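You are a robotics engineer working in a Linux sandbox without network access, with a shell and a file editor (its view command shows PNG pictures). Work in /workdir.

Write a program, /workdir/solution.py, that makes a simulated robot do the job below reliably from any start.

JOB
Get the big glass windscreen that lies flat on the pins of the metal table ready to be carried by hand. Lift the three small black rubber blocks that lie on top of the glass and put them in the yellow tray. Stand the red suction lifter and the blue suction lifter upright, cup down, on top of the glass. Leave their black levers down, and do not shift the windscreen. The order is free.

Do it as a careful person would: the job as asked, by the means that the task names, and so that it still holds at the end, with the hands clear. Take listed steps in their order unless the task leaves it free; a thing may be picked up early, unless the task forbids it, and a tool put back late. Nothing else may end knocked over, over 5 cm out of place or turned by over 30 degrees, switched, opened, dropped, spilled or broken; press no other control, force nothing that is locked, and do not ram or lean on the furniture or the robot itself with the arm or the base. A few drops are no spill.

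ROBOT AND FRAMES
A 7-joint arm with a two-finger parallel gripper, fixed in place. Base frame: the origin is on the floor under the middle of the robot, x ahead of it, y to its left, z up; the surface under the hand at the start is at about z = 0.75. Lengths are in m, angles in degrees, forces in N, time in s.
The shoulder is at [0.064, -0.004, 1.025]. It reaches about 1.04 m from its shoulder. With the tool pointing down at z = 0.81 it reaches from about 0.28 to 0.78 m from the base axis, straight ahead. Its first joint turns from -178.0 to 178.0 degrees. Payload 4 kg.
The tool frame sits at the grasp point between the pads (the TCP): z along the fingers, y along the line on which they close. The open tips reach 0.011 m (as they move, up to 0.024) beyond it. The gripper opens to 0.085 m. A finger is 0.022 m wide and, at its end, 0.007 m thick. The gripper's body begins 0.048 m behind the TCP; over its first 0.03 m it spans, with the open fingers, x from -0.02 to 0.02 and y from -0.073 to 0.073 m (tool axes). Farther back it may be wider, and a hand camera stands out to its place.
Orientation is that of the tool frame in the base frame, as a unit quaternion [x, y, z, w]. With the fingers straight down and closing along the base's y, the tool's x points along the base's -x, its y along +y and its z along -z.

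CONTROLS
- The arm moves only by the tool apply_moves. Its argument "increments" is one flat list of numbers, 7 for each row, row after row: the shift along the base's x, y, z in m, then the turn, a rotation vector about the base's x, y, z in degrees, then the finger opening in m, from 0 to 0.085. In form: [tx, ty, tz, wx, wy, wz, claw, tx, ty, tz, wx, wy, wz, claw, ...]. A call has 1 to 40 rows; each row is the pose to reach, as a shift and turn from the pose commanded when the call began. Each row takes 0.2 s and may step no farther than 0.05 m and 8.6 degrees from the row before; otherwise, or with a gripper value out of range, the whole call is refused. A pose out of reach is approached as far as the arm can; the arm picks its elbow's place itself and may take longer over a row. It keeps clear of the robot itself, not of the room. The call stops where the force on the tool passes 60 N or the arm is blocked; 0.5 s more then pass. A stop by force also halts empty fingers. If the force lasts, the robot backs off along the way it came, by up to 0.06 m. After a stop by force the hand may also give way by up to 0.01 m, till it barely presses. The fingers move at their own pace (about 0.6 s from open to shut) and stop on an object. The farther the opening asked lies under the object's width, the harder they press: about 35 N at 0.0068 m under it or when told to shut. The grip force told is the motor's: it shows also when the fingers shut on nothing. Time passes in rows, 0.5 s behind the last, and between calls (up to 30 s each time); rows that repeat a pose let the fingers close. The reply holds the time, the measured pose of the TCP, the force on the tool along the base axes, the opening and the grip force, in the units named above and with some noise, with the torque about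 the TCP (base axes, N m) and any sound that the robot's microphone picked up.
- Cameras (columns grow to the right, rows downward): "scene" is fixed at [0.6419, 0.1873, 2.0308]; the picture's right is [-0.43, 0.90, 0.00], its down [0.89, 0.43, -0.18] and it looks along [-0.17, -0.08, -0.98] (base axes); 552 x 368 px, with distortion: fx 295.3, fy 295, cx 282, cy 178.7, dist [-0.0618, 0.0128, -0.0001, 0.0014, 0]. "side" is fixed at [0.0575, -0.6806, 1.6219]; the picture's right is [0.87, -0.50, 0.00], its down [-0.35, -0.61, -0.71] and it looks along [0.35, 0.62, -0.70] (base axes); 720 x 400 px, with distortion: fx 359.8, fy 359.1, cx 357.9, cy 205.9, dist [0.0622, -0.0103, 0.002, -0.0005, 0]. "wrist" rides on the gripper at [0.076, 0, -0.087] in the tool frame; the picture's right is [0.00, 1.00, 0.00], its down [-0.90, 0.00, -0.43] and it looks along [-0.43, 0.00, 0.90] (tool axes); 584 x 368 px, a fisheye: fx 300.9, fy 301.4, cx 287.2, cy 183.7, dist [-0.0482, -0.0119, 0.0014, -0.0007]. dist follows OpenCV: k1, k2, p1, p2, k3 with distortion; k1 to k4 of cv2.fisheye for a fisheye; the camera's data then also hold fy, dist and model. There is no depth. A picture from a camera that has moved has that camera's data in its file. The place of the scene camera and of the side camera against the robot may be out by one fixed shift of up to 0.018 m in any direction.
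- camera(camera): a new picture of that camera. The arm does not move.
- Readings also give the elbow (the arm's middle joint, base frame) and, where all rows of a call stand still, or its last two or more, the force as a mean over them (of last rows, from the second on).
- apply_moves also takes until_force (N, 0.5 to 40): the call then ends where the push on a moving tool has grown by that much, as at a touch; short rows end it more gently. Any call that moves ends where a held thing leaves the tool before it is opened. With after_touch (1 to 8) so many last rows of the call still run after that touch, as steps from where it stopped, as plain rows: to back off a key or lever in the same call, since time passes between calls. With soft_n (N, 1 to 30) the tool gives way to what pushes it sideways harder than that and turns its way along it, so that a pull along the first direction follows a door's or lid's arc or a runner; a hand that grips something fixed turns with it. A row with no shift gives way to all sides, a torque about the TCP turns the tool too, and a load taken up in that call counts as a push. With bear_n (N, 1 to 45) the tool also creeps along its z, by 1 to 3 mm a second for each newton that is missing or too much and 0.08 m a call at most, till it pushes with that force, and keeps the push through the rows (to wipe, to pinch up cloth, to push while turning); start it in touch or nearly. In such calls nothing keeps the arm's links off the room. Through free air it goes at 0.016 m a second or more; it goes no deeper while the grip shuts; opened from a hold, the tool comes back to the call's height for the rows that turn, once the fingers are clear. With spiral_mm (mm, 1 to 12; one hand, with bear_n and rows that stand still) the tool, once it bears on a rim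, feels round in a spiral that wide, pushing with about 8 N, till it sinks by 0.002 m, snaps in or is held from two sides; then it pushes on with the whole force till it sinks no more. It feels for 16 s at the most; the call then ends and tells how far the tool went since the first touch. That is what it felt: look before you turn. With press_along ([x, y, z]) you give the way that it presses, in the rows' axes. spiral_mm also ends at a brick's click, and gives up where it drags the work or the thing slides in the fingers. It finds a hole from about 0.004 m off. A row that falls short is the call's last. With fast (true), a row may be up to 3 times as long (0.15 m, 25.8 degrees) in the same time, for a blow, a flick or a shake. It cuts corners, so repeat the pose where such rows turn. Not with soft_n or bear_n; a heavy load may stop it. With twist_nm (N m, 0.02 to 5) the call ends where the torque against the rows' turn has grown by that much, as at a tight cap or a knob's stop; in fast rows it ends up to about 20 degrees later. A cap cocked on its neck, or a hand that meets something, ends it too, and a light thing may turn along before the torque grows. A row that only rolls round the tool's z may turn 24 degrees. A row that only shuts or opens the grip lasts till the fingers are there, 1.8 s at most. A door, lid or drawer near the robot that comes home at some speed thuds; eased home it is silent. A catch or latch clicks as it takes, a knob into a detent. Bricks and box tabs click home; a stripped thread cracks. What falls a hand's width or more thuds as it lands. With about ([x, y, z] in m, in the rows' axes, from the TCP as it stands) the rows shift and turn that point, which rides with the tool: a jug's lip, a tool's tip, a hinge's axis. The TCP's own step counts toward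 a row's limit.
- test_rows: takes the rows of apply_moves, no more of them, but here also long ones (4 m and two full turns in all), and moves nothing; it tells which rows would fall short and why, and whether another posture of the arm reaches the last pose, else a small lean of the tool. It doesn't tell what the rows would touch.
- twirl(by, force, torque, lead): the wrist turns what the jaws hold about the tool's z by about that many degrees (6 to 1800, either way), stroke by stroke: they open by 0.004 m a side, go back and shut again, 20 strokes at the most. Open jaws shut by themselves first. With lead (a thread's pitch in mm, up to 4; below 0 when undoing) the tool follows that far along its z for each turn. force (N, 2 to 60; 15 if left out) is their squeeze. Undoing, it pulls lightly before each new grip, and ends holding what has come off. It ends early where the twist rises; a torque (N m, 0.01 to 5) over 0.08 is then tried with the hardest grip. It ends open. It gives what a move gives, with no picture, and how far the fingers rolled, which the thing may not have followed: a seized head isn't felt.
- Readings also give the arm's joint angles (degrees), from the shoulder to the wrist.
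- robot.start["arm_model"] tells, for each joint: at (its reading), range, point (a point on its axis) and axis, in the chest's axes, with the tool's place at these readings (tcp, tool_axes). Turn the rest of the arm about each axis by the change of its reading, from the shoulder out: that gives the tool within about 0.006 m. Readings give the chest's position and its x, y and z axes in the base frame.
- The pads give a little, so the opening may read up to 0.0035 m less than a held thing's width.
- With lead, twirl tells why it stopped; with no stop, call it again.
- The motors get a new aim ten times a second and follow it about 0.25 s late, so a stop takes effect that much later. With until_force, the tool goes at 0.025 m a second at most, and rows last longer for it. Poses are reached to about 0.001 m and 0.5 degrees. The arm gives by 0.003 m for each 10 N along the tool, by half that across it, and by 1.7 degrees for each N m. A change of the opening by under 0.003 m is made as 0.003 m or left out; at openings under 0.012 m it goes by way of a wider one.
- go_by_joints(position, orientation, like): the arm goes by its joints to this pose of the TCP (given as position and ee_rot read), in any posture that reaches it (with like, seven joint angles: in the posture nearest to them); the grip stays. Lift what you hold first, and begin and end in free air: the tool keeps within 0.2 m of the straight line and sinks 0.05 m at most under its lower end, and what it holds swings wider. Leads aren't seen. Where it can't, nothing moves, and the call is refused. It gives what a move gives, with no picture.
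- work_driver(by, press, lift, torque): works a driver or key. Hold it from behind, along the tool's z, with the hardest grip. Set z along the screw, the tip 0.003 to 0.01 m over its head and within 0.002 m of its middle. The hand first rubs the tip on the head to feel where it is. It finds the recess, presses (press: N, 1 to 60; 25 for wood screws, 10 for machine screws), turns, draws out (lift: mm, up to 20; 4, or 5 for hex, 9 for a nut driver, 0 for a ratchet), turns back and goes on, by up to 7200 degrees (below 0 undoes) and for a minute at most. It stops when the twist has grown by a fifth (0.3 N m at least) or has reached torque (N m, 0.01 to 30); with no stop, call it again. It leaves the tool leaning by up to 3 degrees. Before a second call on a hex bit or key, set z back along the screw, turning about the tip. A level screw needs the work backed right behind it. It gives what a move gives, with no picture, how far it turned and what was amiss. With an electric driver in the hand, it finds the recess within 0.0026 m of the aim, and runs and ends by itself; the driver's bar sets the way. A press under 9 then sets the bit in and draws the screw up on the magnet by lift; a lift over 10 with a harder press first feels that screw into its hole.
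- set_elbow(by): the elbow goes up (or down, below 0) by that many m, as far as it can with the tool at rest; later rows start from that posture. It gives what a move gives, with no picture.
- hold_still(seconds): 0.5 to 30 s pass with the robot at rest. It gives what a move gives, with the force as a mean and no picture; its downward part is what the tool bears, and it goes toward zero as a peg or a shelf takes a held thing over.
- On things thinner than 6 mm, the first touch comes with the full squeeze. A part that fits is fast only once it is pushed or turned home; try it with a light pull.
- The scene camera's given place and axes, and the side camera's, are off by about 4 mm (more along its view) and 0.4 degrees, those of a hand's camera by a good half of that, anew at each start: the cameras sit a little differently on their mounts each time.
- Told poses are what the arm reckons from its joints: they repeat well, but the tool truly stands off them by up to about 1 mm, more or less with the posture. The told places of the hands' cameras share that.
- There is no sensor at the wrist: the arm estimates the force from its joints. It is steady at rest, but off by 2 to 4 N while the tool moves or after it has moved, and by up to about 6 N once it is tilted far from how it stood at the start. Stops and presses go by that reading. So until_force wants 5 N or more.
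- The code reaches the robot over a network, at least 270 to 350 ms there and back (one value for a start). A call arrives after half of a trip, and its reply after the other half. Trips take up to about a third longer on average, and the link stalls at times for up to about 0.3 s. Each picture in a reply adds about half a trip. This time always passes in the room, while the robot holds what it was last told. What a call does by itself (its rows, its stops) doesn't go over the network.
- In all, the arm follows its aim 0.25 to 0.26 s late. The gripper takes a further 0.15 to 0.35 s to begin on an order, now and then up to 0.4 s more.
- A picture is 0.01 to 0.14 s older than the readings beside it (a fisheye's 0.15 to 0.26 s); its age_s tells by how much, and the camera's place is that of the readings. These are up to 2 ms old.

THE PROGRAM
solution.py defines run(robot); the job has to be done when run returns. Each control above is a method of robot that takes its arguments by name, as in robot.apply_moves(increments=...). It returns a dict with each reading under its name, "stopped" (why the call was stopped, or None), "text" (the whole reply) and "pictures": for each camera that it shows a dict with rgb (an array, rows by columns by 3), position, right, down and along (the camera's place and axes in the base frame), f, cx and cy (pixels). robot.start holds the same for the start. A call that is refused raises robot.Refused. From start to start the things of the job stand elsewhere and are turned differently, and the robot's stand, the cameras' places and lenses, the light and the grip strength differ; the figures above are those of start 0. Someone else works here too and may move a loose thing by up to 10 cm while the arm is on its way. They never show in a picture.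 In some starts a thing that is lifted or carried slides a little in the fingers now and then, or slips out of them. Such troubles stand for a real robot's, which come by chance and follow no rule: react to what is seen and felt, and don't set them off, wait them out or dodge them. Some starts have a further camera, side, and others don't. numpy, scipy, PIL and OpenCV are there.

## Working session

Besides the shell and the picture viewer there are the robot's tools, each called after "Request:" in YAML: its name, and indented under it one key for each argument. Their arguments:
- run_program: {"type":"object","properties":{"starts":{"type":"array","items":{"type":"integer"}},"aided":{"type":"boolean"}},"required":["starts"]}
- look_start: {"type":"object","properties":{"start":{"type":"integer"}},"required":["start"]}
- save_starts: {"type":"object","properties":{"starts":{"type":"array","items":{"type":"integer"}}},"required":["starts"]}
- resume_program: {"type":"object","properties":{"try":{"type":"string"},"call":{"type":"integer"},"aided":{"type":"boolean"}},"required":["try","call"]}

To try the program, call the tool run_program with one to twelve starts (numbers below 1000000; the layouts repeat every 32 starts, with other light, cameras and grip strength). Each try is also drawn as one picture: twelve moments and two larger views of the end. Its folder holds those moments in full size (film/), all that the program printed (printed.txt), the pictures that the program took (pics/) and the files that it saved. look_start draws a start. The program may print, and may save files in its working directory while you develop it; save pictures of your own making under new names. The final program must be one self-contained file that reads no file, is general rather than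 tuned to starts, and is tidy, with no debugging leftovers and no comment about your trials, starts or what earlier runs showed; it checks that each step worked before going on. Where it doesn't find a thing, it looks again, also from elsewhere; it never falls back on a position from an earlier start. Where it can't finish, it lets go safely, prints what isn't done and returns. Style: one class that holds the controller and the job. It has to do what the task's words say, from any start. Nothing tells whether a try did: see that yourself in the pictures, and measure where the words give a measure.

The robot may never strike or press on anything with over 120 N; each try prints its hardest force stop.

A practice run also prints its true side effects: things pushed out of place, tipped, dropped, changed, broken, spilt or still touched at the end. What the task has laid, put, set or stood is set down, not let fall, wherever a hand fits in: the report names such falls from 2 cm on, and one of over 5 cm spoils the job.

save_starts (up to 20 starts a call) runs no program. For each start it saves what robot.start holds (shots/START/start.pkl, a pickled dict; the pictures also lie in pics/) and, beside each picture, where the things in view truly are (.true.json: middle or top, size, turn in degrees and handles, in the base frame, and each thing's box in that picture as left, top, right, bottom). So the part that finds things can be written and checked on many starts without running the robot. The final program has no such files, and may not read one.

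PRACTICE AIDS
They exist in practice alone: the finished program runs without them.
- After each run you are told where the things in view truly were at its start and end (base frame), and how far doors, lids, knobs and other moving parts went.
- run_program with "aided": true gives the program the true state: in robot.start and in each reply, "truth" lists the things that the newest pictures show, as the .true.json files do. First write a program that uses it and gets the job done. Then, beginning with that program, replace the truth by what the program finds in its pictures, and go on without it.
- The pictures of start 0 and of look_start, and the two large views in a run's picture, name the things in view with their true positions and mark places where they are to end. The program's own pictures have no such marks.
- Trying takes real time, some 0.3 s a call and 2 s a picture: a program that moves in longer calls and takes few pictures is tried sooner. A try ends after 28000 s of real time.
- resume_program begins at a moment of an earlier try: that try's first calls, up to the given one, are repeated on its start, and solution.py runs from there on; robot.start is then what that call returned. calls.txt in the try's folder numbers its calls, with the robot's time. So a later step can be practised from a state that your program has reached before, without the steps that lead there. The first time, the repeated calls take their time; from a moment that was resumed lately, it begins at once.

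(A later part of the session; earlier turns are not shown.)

View /workdir/dev/m1.png

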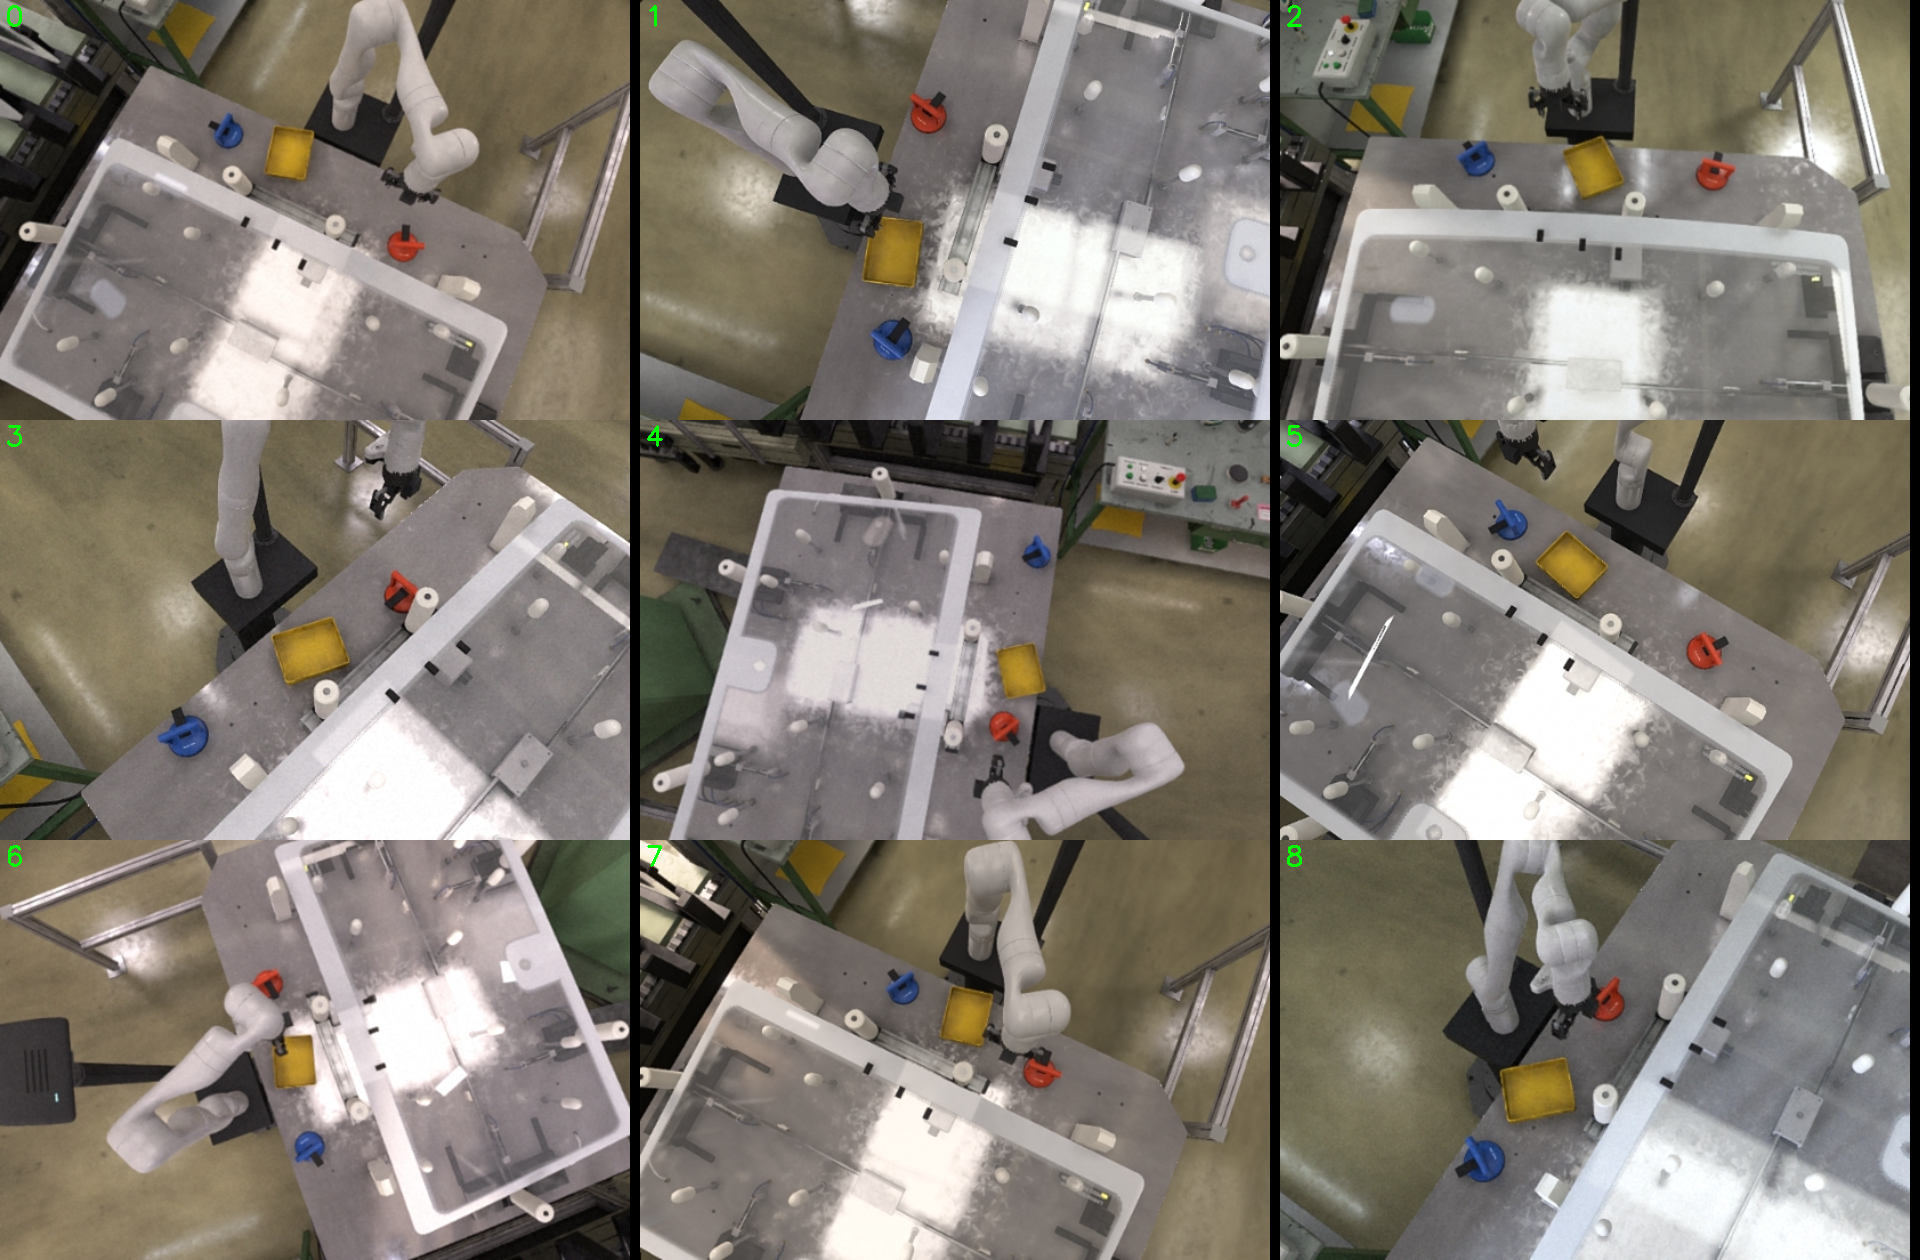

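View /workdir/dev/m2.png

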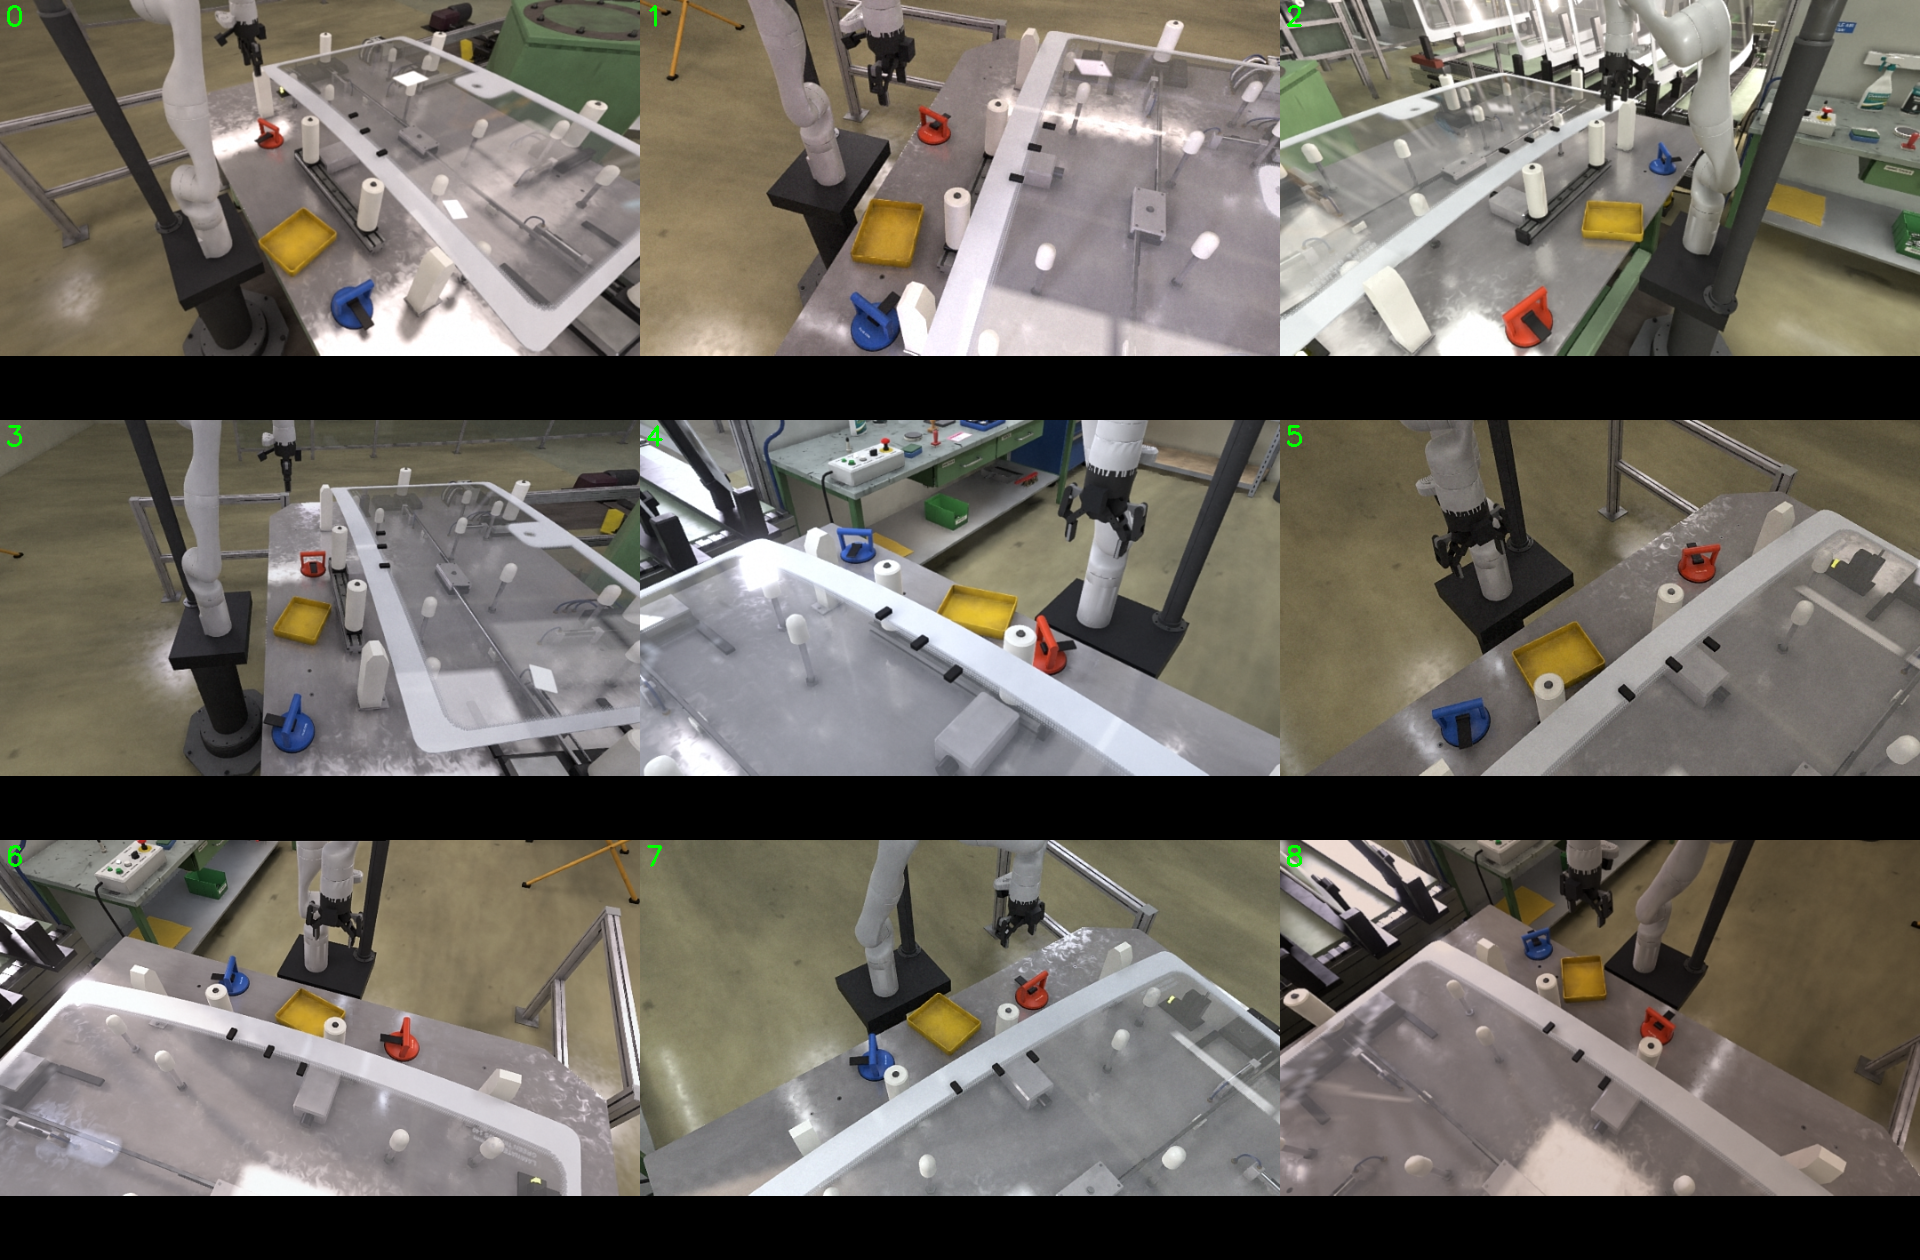

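View /workdir/dev/m3.png

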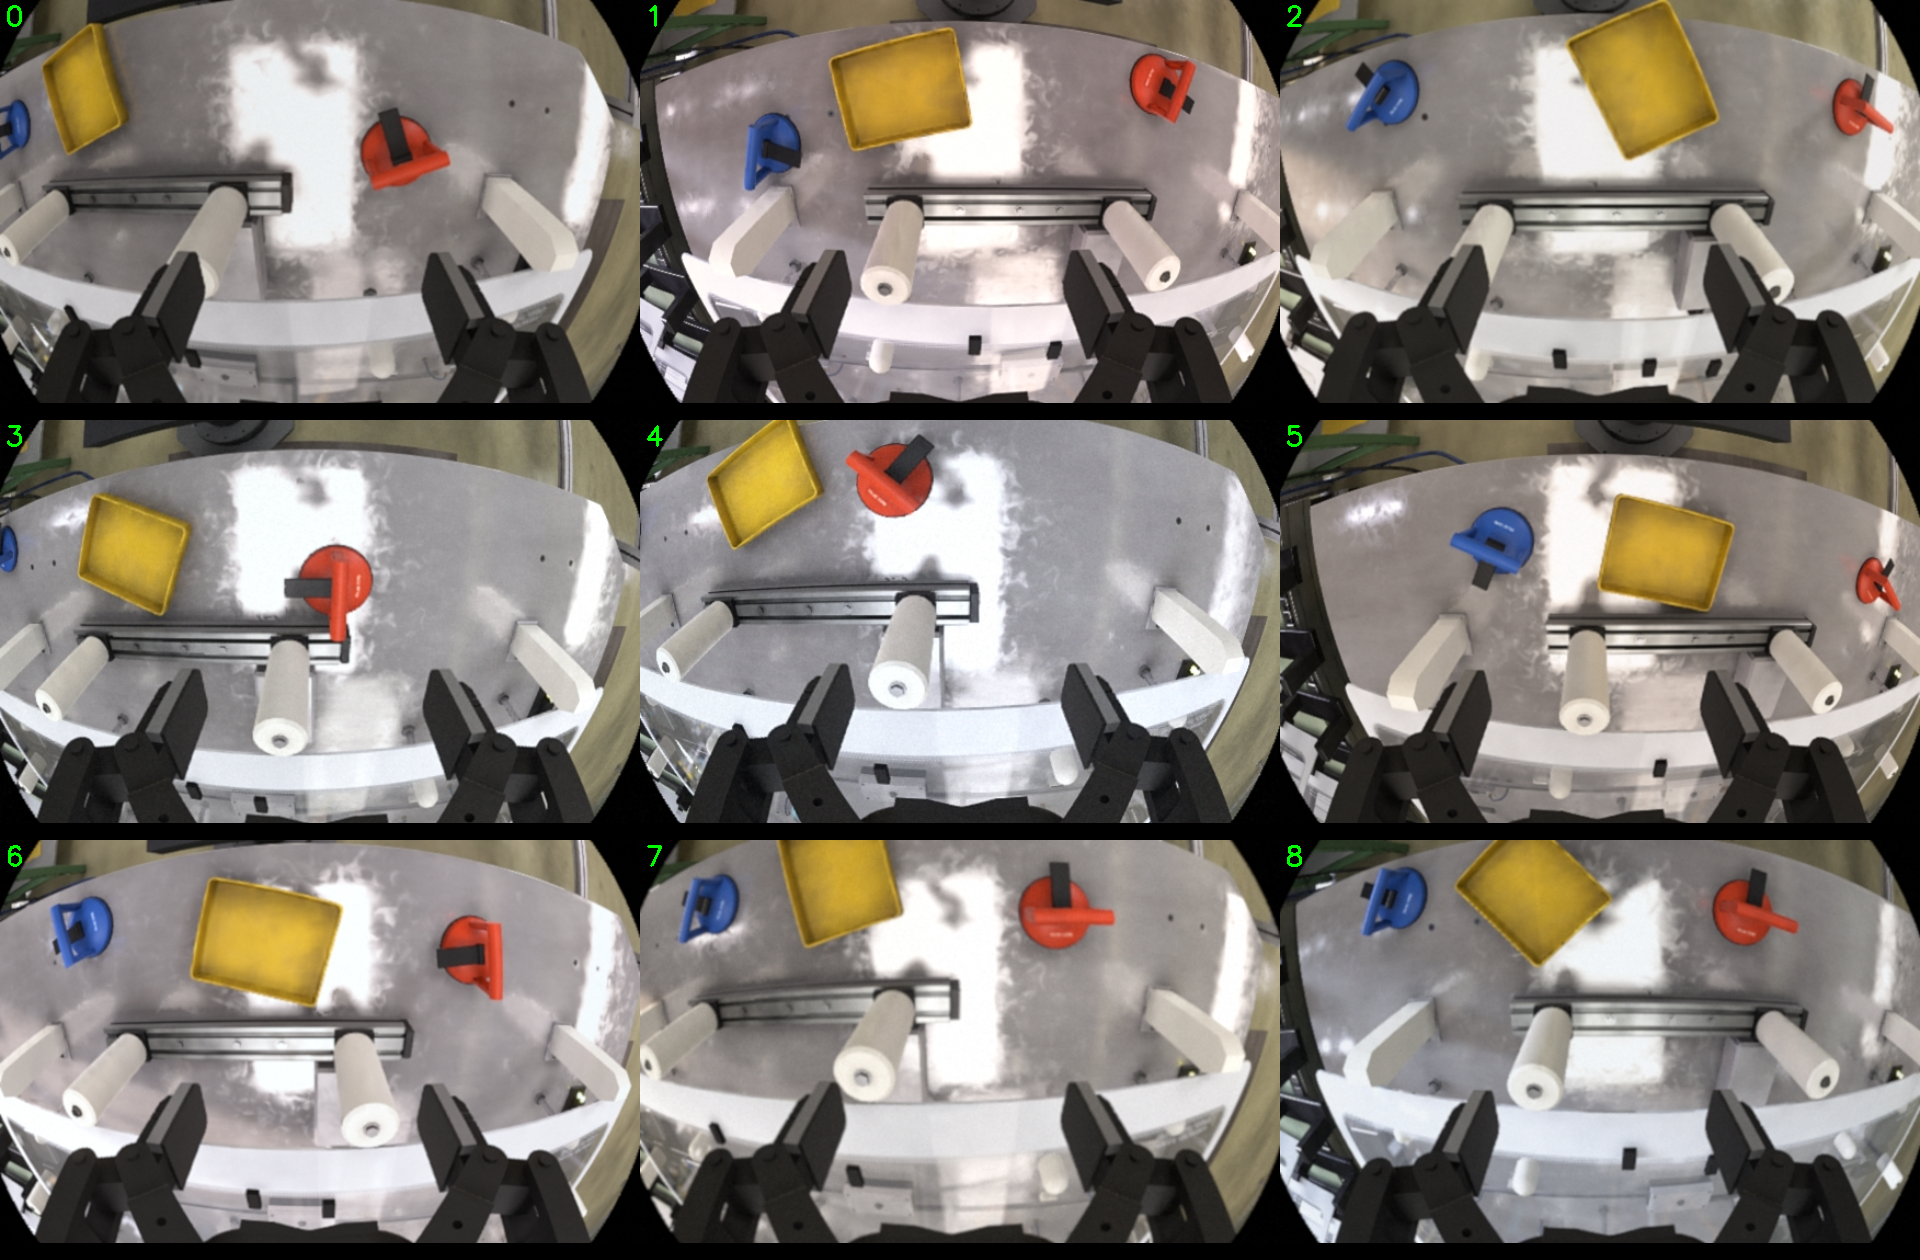

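```bash
cd /workdir; cat > dev/tab2.py <<'E'
import json,pickle,glob,numpy as np
for i in range(32):
    s=pickle.load(open(f'shots/{i}/start.pkl','rb'))
    T=json.load(open(f'shots/{i}/pics/000_scene.true.json'))['things']
    g=lambda n:[t for t in T if t['name']==n]
    print(i,'W',[t['centre'][:2]+[t['yaw']] for t in g('black-edged windscreen')],'tray',[t['top'][:2]+[t['yaw']] for t in g('kit tray') if 'top' in t],'L',[t['centre'][:2]+[t['yaw'],round(float(np.hypot(*t['centre'][:2])),2)] for t in g('suction lifter')],len(g('spacer block')),list(s['pictures']))
E
python3 dev/tab2.py
```

```text
0 W [[0.977, 0.056, 180.0]] tray [[0.289, -0.128, 16.0]] L [[0.429, 0.42, -69.0, 0.6], [0.321, -0.39, 0.0, 0.51]] 3 ['scene', 'wrist', 'side']
1 W [[1.027, 0.106, 180.0]] tray [[0.344, -0.163, -79.0]] L [[0.307, 0.288, 159.0, 0.42], [0.425, -0.415, 161.0, 0.59]] 3 ['scene', 'wrist', 'side']
2 W [[1.027, 0.106, 180.0]] tray [[0.335, 0.07, 26.0]] L [[0.334, 0.503, -104.0, 0.6], [0.327, -0.354, -50.0, 0.48]] 3 ['scene', 'wrist', 'side']
3 W [[1.028, 0.156, 180.0]] tray [[0.375, -0.014, 65.0]] L [[0.441, 0.332, -1.0, 0.55], [0.32, -0.442, -109.0, 0.55]] 3 ['scene', 'wrist', 'side']
4 W [[0.977, -0.094, 180.0]] tray [[0.272, -0.256, -69.0]] L [[0.3, -0.023, -133.0, 0.3], [0.27, -0.764, 124.0, 0.81]] 3 ['scene', 'wrist', 'side']
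5 W [[1.027, 0.106, 180.0]] tray [[0.396, -0.031, 79.0]] L [[0.418, 0.509, -121.0, 0.66], [0.376, -0.307, 64.0, 0.49]] 3 ['scene', 'wrist', 'side']
6 W [[0.977, 0.106, 180.0]] tray [[0.334, 0.076, -105.0]] L [[0.34, 0.409, 10.0, 0.53], [0.277, -0.259, 15.0, 0.38]] 3 ['scene', 'wrist', 'side']
7 W [[1.027, 0.056, 180.0]] tray [[0.334, 0.073, 13.0]] L [[0.403, 0.401, -84.0, 0.57], [0.34, -0.191, -27.0, 0.39]] 3 ['scene', 'wrist', 'side']
8 W [[0.977, 0.156, -180.0]] tray [[0.284, -0.142, 43.0]] L [[0.307, 0.208, -97.0, 0.37], [0.264, -0.393, -27.0, 0.47]] 3 ['scene', 'wrist', 'side']
9 W [[0.977, 0.106, 180.0]] tray [[0.302, -0.019, -134.0]] L [[0.345, 0.366, -115.0, 0.5], [0.404, -0.291, -9.0, 0.5]] 3 ['scene', 'wrist', 'side']
10 W [[1.028, 0.156, 180.0]] tray [[0.338, 0.126, -80.0]] L [[0.495, 0.526, 179.0, 0.72], [0.383, -0.342, 138.0, 0.51]] 3 ['scene', 'wrist', 'side']
11 W [[0.977, 0.106, 180.0]] tray [[0.273, 0.227, -59.0]] L [[0.316, 0.456, -176.0, 0.55], [0.309, -0.19, -179.0, 0.36]] 3 ['scene', 'wrist', 'side']
12 W [[0.977, 0.056, 180.0]] tray [[0.302, 0.125, -2.0]] L [[0.358, 0.439, -54.0, 0.57], [0.247, -0.331, -61.0, 0.41]] 3 ['scene', 'wrist', 'side']
13 W [[1.027, 0.056, -180.0]] tray [[0.376, -0.16, 92.0]] L [[0.313, 0.253, 79.0, 0.4], [0.395, -0.576, 93.0, 0.7]] 3 ['scene', 'wrist', 'side']
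14 W [[0.977, 0.106, 180.0]] tray [[0.349, 0.186, -74.0]] L [[0.341, 0.534, 67.0, 0.63], [0.409, -0.285, 0.0, 0.5]] 3 ['scene', 'wrist', 'side']
15 W [[1.027, 0.106, 180.0]] tray [[0.328, -0.124, -14.0]] L [[0.408, 0.082, -24.0, 0.42], [0.435, -0.422, -5.0, 0.61]] 3 ['scene', 'wrist', 'side']
16 W [[1.027, 0.106, 180.0]] tray [[0.329, -0.042, -154.0]] L [[0.332, 0.464, -72.0, 0.57], [0.393, -0.384, -150.0, 0.55]] 3 ['scene', 'wrist', 'side']
17 W [[0.977, 0.106, 180.0]] tray [[0.298, 0.159, -131.0]] L [[0.315, 0.394, 144.0, 0.5], [0.328, -0.2, 45.0, 0.38]] 3 ['scene', 'wrist', 'side']
18 W [[1.028, 0.156, 180.0]] tray [[0.397, -0.01, 108.0]] L [[0.411, 0.224, -35.0, 0.47], [0.491, -0.552, -61.0, 0.74]] 3 ['scene', 'wrist', 'side']
19 W [[0.978, 0.156, 180.0]] tray [[0.323, 0.049, -3.0]] L [[0.27, 0.435, -97.0, 0.51], [0.249, -0.364, 32.0, 0.44]] 3 ['scene', 'wrist', 'side']
20 W [[0.977, 0.056, 180.0]] tray [[0.324, -0.243, -162.0]] L [[0.35, 0.316, 92.0, 0.47], [0.289, -0.504, 95.0, 0.58]] 3 ['scene', 'wrist', 'side']
21 W [[1.028, 0.156, 180.0]] tray [[0.333, 0.065, 101.0]] L [[0.408, 0.365, 58.0, 0.55], [0.344, -0.465, 63.0, 0.58]] 3 ['scene', 'wrist', 'side']
22 W [[0.977, 0.056, 180.0]] tray [[0.331, -0.314, 150.0]] L [[0.365, 0.367, -83.0, 0.52], [0.38, -0.567, 138.0, 0.68]] 3 ['scene', 'wrist', 'side']
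23 W [[0.977, 0.106, 180.0]] tray [[0.309, 0.046, -5.0]] L [[0.384, 0.45, 145.0, 0.59], [0.257, -0.15, 81.0, 0.3]] 3 ['scene', 'wrist', 'side']
24 W [[0.977, 0.056, 180.0]] tray [[0.332, -0.162, -13.0]] L [[0.277, 0.282, -26.0, 0.4], [0.44, -0.58, -37.0, 0.73]] 3 ['scene', 'wrist', 'side']
25 W [[0.977, 0.056, 180.0]] tray [[0.296, 0.122, -153.0]] L [[0.401, 0.467, -137.0, 0.62], [0.373, -0.215, -35.0, 0.43]] 3 ['scene', 'wrist', 'side']
26 W [[1.027, 0.106, -180.0]] tray [[0.325, 0.025, -107.0]] L [[0.44, 0.335, 141.0, 0.55], [0.414, -0.258, -100.0, 0.49]] 3 ['scene', 'wrist', 'side']
27 W [[0.977, -0.094, 180.0]] tray [[0.282, -0.283, 140.0]] L [[0.401, -0.061, 23.0, 0.41], [0.334, -0.729, -176.0, 0.8]] 3 ['scene', 'wrist', 'side']
28 W [[0.977, 0.106, 180.0]] tray [[0.303, -0.172, -15.0]] L [[0.281, 0.306, -92.0, 0.42], [0.384, -0.638, -112.0, 0.74]] 3 ['scene', 'wrist', 'side']
29 W [[0.977, 0.056, 180.0]] tray [[0.341, -0.315, -63.0]] L [[0.297, -0.011, 86.0, 0.3], [0.361, -0.554, -26.0, 0.66]] 3 ['scene', 'wrist', 'side']
30 W [[1.028, 0.156, 180.0]] tray [[0.367, 0.183, 17.0]] L [[0.314, 0.686, -15.0, 0.75], [0.311, -0.068, -10.0, 0.32]] 3 ['scene', 'wrist', 'side']
31 W [[0.977, 0.056, 180.0]] tray [[0.298, -0.306, 92.0]] L [[0.319, 0.218, 145.0, 0.39], [0.25, -0.563, -142.0, 0.62]] 3 ['scene', 'wrist', 'side']
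```

```bash
cd /workdir; python3 - <<'E'
import json,glob
seen={}
for f in glob.glob('shots/*/pics/*.true.json'):
    for t in json.load(open(f))['things']:
        seen.setdefault((t['name'],tuple(t.keys())),t)
for k,v in seen.items(): print(v)
E
cat > dev/zoom.py <<'E'
import pickle,cv2,numpy as np,json
ims=[]
for i in range(32):
    s=pickle.load(open(f'shots/{i}/start.pkl','rb'))
    for cam in ['side','wrist']:
        for t in json.load(open(f'shots/{i}/pics/000_{cam}.true.json'))['things']:
            if t['name']=='suction lifter' and 'box' in t:
                l,u,r,b=t['box']; 
                im=s['pictures'][cam]['rgb'][:,:,::-1]
                if r-l>70 and l>10 and u>10 and r<im.shape[1]-10 and b<im.shape[0]-10:
                    c=cv2.getRectSubPix(np.ascontiguousarray(im),(120,120),((l+r)/2,(u+b)/2))
                    c=cv2.resize(c,(320,320),interpolation=cv2.INTER_CUBIC); cv2.putText(c,f'{i} {cam}',(5,20),0,0.6,(0,255,0),2); ims.append(c)
ims=ims[:24]
while len(ims)%6: ims.append(ims[0]*0)
cv2.imwrite('dev/z.png',np.vstack([np.hstack(ims[j:j+6]) for j in range(0,len(ims),6)]))
E
python3 dev/zoom.py
```

```text
{'name': 'spacer block', 'centre': [0.68, 0.12, 0.982], 'size': [0.035, 0.018, 0.012], 'yaw': 180.0, 'tilt': 1, 'foot_top_z': [0.976, 0.989], 'box': [168, 329, 186, 348]}
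{'name': 'kit tray', 'top': [0.375, -0.014, 0.754], 'size': [0.192, 0.152], 'yaw': 65.0}
{'name': 'spacer block', 'centre': [0.66, -0.001, 0.979], 'size': [0.035, 0.018, 0.012], 'yaw': 180.0, 'tilt': 2, 'foot_top_z': [0.973, 0.986]}
{'name': 'suction lifter', 'centre': [0.441, 0.332, 0.798], 'size': [0.118, 0.118, 0.097], 'yaw': -1.0, 'tilt': 0, 'foot_top_z': [0.75, 0.847], 'handles': [[0.441, 0.332, 0.836]], 'box': [272, 113, 341, 202]}
{'name': 'black-edged windscreen', 'centre': [1.028, 0.156, 0.937], 'size': [0.881, 1.515, 0.08], 'yaw': 180.0, 'tilt': 0, 'foot_top_z': [0.897, 0.977], 'handles': [[0.602, 0.456, 0.963], [0.602, -0.244, 0.954], [0.857, 0.881, 0.906]], 'box': [-18, 230, 551, 382]}
{'name': 'near stop roller', 'centre': [0.544, 0.26, 0.901], 'moves': 'turns', 'axis': [0.0, 0.0, 1.0], 'pivot': [0.544, 0.26, 0.812], 'now': 0.0, 'shut_open': [0.0, 360.0], 'box': [228, 202, 283, 307]}
{'name': 'red lifter lever', 'centre': [0.441, 0.305, 0.787], 'handles': [[0.44, 0.266, 0.789]], 'moves': 'turns', 'axis': [-1.0, 0.01, 0.0], 'pivot': [0.441, 0.332, 0.785], 'now': -0.0, 'shut_open': [0.0, 52.0], 'box': [260, 144, 304, 163]}
{'name': 'far stop roller', 'centre': [0.494, -0.16, 0.901], 'moves': 'turns', 'axis': [0.0, 0.0, 1.0], 'pivot': [0.494, -0.16, 0.812], 'now': 0.0, 'shut_open': [0.0, 360.0], 'box': [121, 161, 205, 263]}
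{'name': 'kit tray', 'centre': [0.309, 0.046, 0.767], 'size': [0.2, 0.16, 0.035], 'yaw': -5.0, 'tilt': 0, 'foot_top_z': [0.75, 0.785], 'box': [256, -8, 381, 126]}
{'name': 'blue lifter lever', 'centre': [0.284, -0.154, 0.787], 'handles': [[0.322, -0.161, 0.789]], 'moves': 'turns', 'axis': [-0.16, -0.99, 0.0], 'pivot': [0.257, -0.15, 0.785], 'now': -0.0, 'shut_open': [0.0, 52.0], 'box': [169, 35, 194, 81]}
```

View /workdir/dev/z.png

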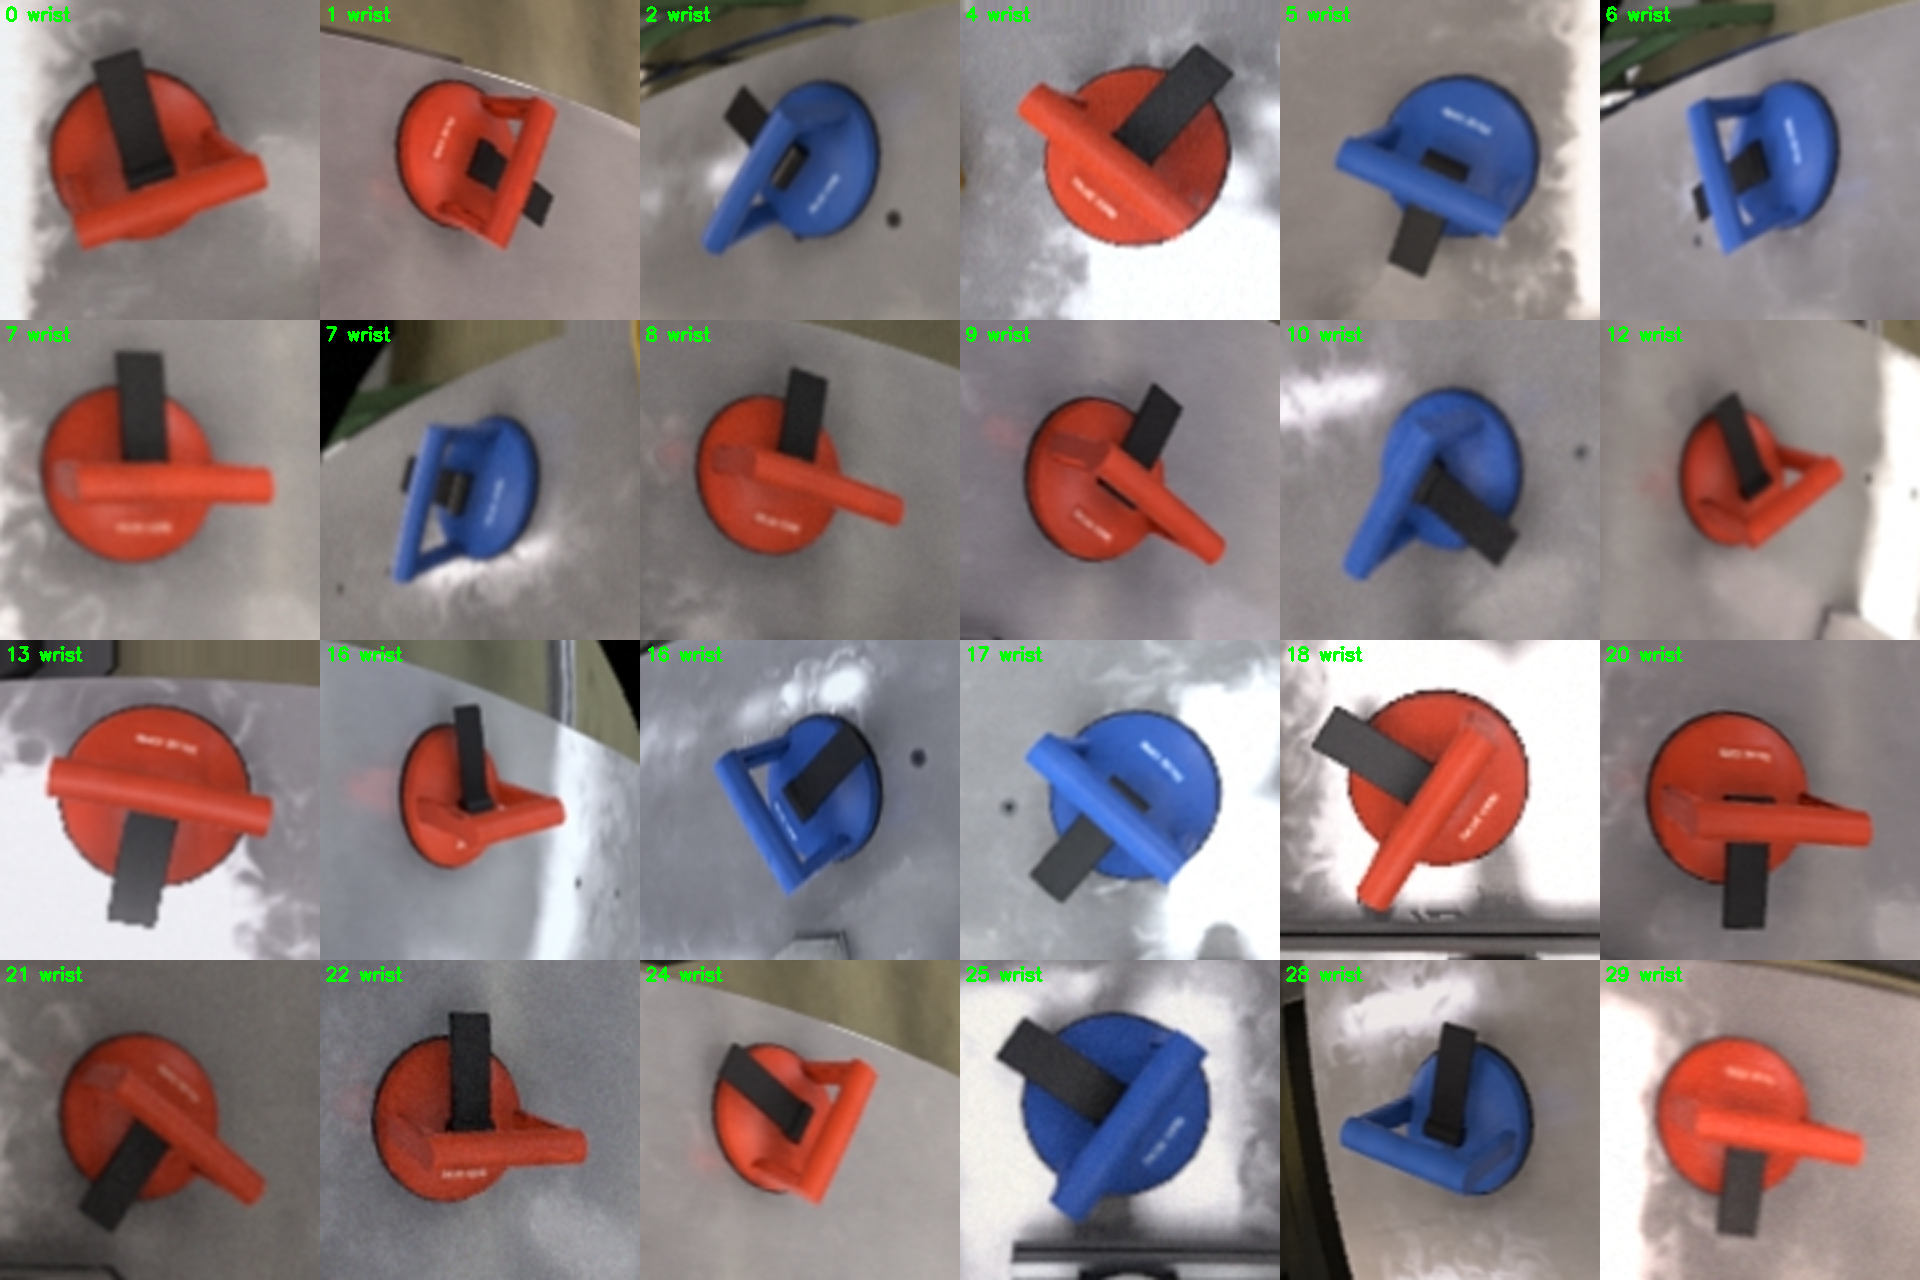

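```bash
cd /workdir; cat > solution.py <<'E'
import numpy as np, pickle
from scipy.spatial.transform import Rotation as Rot
def ori(yaw,lean=0,leandir=0):
    R=Rot.from_euler('z',yaw,degrees=True)*Rot.from_quat([0,1,0,0])
    a=np.radians(leandir)
    return Rot.from_rotvec(np.radians(lean)*np.array([np.sin(a),-np.cos(a),0]))*R
def run(robot):
    st={'r':robot.start}; log=[]
    def rows(p,R,g):
        r=st['r']; p0=np.array(r['position']); R0=Rot.from_quat(r['ee_rot'])
        d=np.array(p)-p0; w=(R*R0.inv()).as_rotvec(degrees=True)
        n=int(max(2,np.ceil(np.linalg.norm(d)/0.04),np.ceil(np.linalg.norm(w)/7)))
        out=[]
        for i in list(range(1,n+1))+[n,n]: out+=list(d*i/n)+list(w*i/n)+[g]
        return [float(x) for x in out]
    def go(p,R,g=0.085):
        r=robot.apply_moves(increments=rows(p,R,g)); st['r']=r
        print('GO',p,r['text'],list(r['pictures']),list(r.keys()))
    def snap(*c):
        for k in c:
            r=robot.camera(camera=k); log.append((k,r)); print(k,list(r.keys()),list(r['pictures']),r['text'][:200])
    print(robot.test_rows(increments=rows([0.8,0.2,1.06],ori(0),0.085)))
    go([0.40,0.3,1.25],ori(0)); snap('wrist')
    go([0.45,0.0,1.25],ori(0,10,0)); snap('wrist')
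    go([0.40,-0.3,1.25],ori(0)); snap('wrist')
    go([0.40,-0.45,1.1],ori(0)); snap('wrist','side','scene')
    go([0.30,-0.45,1.1],ori(-90)); snap('wrist','side','scene')
    go([0.45,-0.2,1.15],ori(-150,10,0)); snap('wrist','side')
    go([0.6,0.0,1.2],ori(-180,25,0)); snap('wrist','side')
    go([0.63,0.02,1.05],ori(-180,25,0),0.04); snap('wrist','side','scene')
    go([0.6,0.35,1.2],ori(-180,25,0)); snap('wrist','side')
    go([0.6,-0.35,1.2],ori(-180,25,0)); snap('wrist','side')
    pickle.dump(log,open('log.pkl','wb'))
E
```

```text
(no output)
```

Request:
run_program:
  starts: [0]
  aided: true

```text
start 0: the program ran to its end; ended at 38 s after 31 calls; force stops 0; side effects: none; picture: runs/003_start0/film.png
truly, at the start (base frame, m): spacer block middle [0.63, 0.02, 0.982], turned 180.0 degrees; kit tray top [0.289, -0.128, 0.754], turned 16.0 degrees; spacer block middle [0.65, 0.12, 0.982], turned 180.0 degrees; spacer block middle [0.61, -0.1, 0.979], turned 180.0 degrees; suction lifter middle [0.429, 0.42, 0.798], turned -69.0 degrees; black-edged windscreen middle [0.977, 0.056, 0.937], turned 180.0 degrees; suction lifter middle [0.321, -0.39, 0.798], turned 0.0 degrees; near stop roller middle [0.494, 0.16, 0.901], turned to 0.0 degrees (shut 0.0, open 360.0); red lifter lever middle [0.404, 0.41, 0.787], turned to -0.0 degrees (shut 0.0, open 52.0)
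truly, at the end (base frame, m): spacer block middle [0.63, 0.02, 0.982], turned 180.0 degrees; kit tray top [0.289, -0.128, 0.754], turned 16.0 degrees; spacer block middle [0.65, 0.12, 0.982], turned 180.0 degrees; spacer block middle [0.61, -0.1, 0.979], turned 180.0 degrees; suction lifter middle [0.429, 0.42, 0.798], turned -69.0 degrees; black-edged windscreen middle [0.977, 0.056, 0.937], turned 180.0 degrees; suction lifter middle [0.321, -0.39, 0.798], turned 0.0 degrees; far stop roller middle [0.494, -0.21, 0.901], turned to 0.0 degrees (shut 0.0, open 360.0)
truly, parts that move: near stop roller turns from 0 (shut) to 360 (open) degrees: 0 at the start, 0 to 0 on the way, 0 at the end; red lifter lever turns from 0 (shut) to 52 (open) degrees: -0 at the start, -0 to -0 on the way, -0 at the end; far stop roller turns from 0 (shut) to 360 (open) degrees: 0 at the start, 0 to 0 on the way, 0 at the end; blue lifter lever turns from 0 (shut) to 52 (open) degrees: -0 at the start, -0 to -0 on the way, -0 at the end
-0.2, 2.5]
mean force: [0.56, 0.2, 1.93]
torque: [0.31, 0.13, 0.1]
opening: 0.04
grip_force: 0.0
joint angles: [-30.2, 27.1, -50.2, 86.1, 31.9, 53.9, -26.4]
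elbow: [0.2179, -0.1012, 1.4018]
joints allow a turn about the tool's z of: [170.0, -220.0]
chest position: [-0.0001, 0.0, 1.0247]
chest axes: [[1.0, 0.0, 0.0], [0.0, 1.0, 0.0], [0.0, 0.0, 1.0]] [] ['stopped', 'text', 'time_s', 'position', 'ee_rot', 'force', 'mean force', 'torque', 'opening', 'grip_force', 'joint angles', 'elbow', "joints allow a turn about the tool's z of", 'chest position', 'chest axes', 'truth', 'pictures']
wrist ['stopped', 'text', 'taken', 'truth', 'pictures'] ['wrist'] taken
side ['stopped', 'text', 'taken', 'truth', 'pictures'] ['side'] taken
scene ['stopped', 'text', 'taken', 'truth', 'pictures'] ['scene'] taken
GO [0.6, 0.35, 1.2] time_s: 31.1
position: [0.5995, 0.35, 1.2]
ee_rot: [0.976, -0.001, 0.216, -0.001]
force: [-0.2, -1.2, 0.9]
mean force: [0.35, -1.86, 1.73]
torque: [0.3, 0.02, 0.14]
opening: 0.0852
grip_force: 0.1
joint angles: [29.2, 39.5, -40.6, 31.9, 46.1, 97.0, -46.1]
elbow: [0.294, 0.1229, 1.3518]
joints allow a turn about the tool's z of: [130.0, -220.0]
chest position: [-0.0001, 0.0, 1.0247]
chest axes: [[1.0, 0.0, 0.0], [0.0, 1.0, 0.0], [0.0, 0.0, 1.0]] [] ['stopped', 'text', 'time_s', 'position', 'ee_rot', 'force', 'mean force', 'torque', 'opening', 'grip_force', 'joint angles', 'elbow', "joints allow a turn about the tool's z of", 'chest position', 'chest axes', 'truth', 'pictures']
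wrist ['stopped', 'text', 'taken', 'truth', 'pictures'] ['wrist'] taken
side ['stopped', 'text', 'taken', 'truth', 'pictures'] ['side'] taken
GO [0.6, -0.35, 1.2] time_s: 36.9
position: [0.5996, -0.3503, 1.1994]
ee_rot: [0.976, -0.001, 0.217, 0.0]
force: [1.8, 0.6, 2.7]
mean force: [1.22, 0.09, 2.86]
torque: [0.01, 0.45, 0.01]
opening: 0.0852
grip_force: 0.1
joint angles: [-54.2, 40.9, -50.4, 32.3, 22.5, 91.9, 24.6]
elbow: [0.2132, -0.2249, 1.3461]
joints allow a turn about the tool's z of: [210.0, -160.0]
chest position: [-0.0001, 0.0, 1.0247]
chest axes: [[1.0, 0.0, 0.0], [0.0, 1.0, 0.0], [0.0, 0.0, 1.0]] [] ['stopped', 'text', 'time_s', 'position', 'ee_rot', 'force', 'mean force', 'torque', 'opening', 'grip_force', 'joint angles', 'elbow', "joints allow a turn about the tool's z of", 'chest position', 'chest axes', 'truth', 'pictures']
wrist ['stopped', 'text', 'taken', 'truth', 'pictures'] ['wrist'] taken
side ['stopped', 'text', 'taken', 'truth', 'pictures'] ['side'] taken
```

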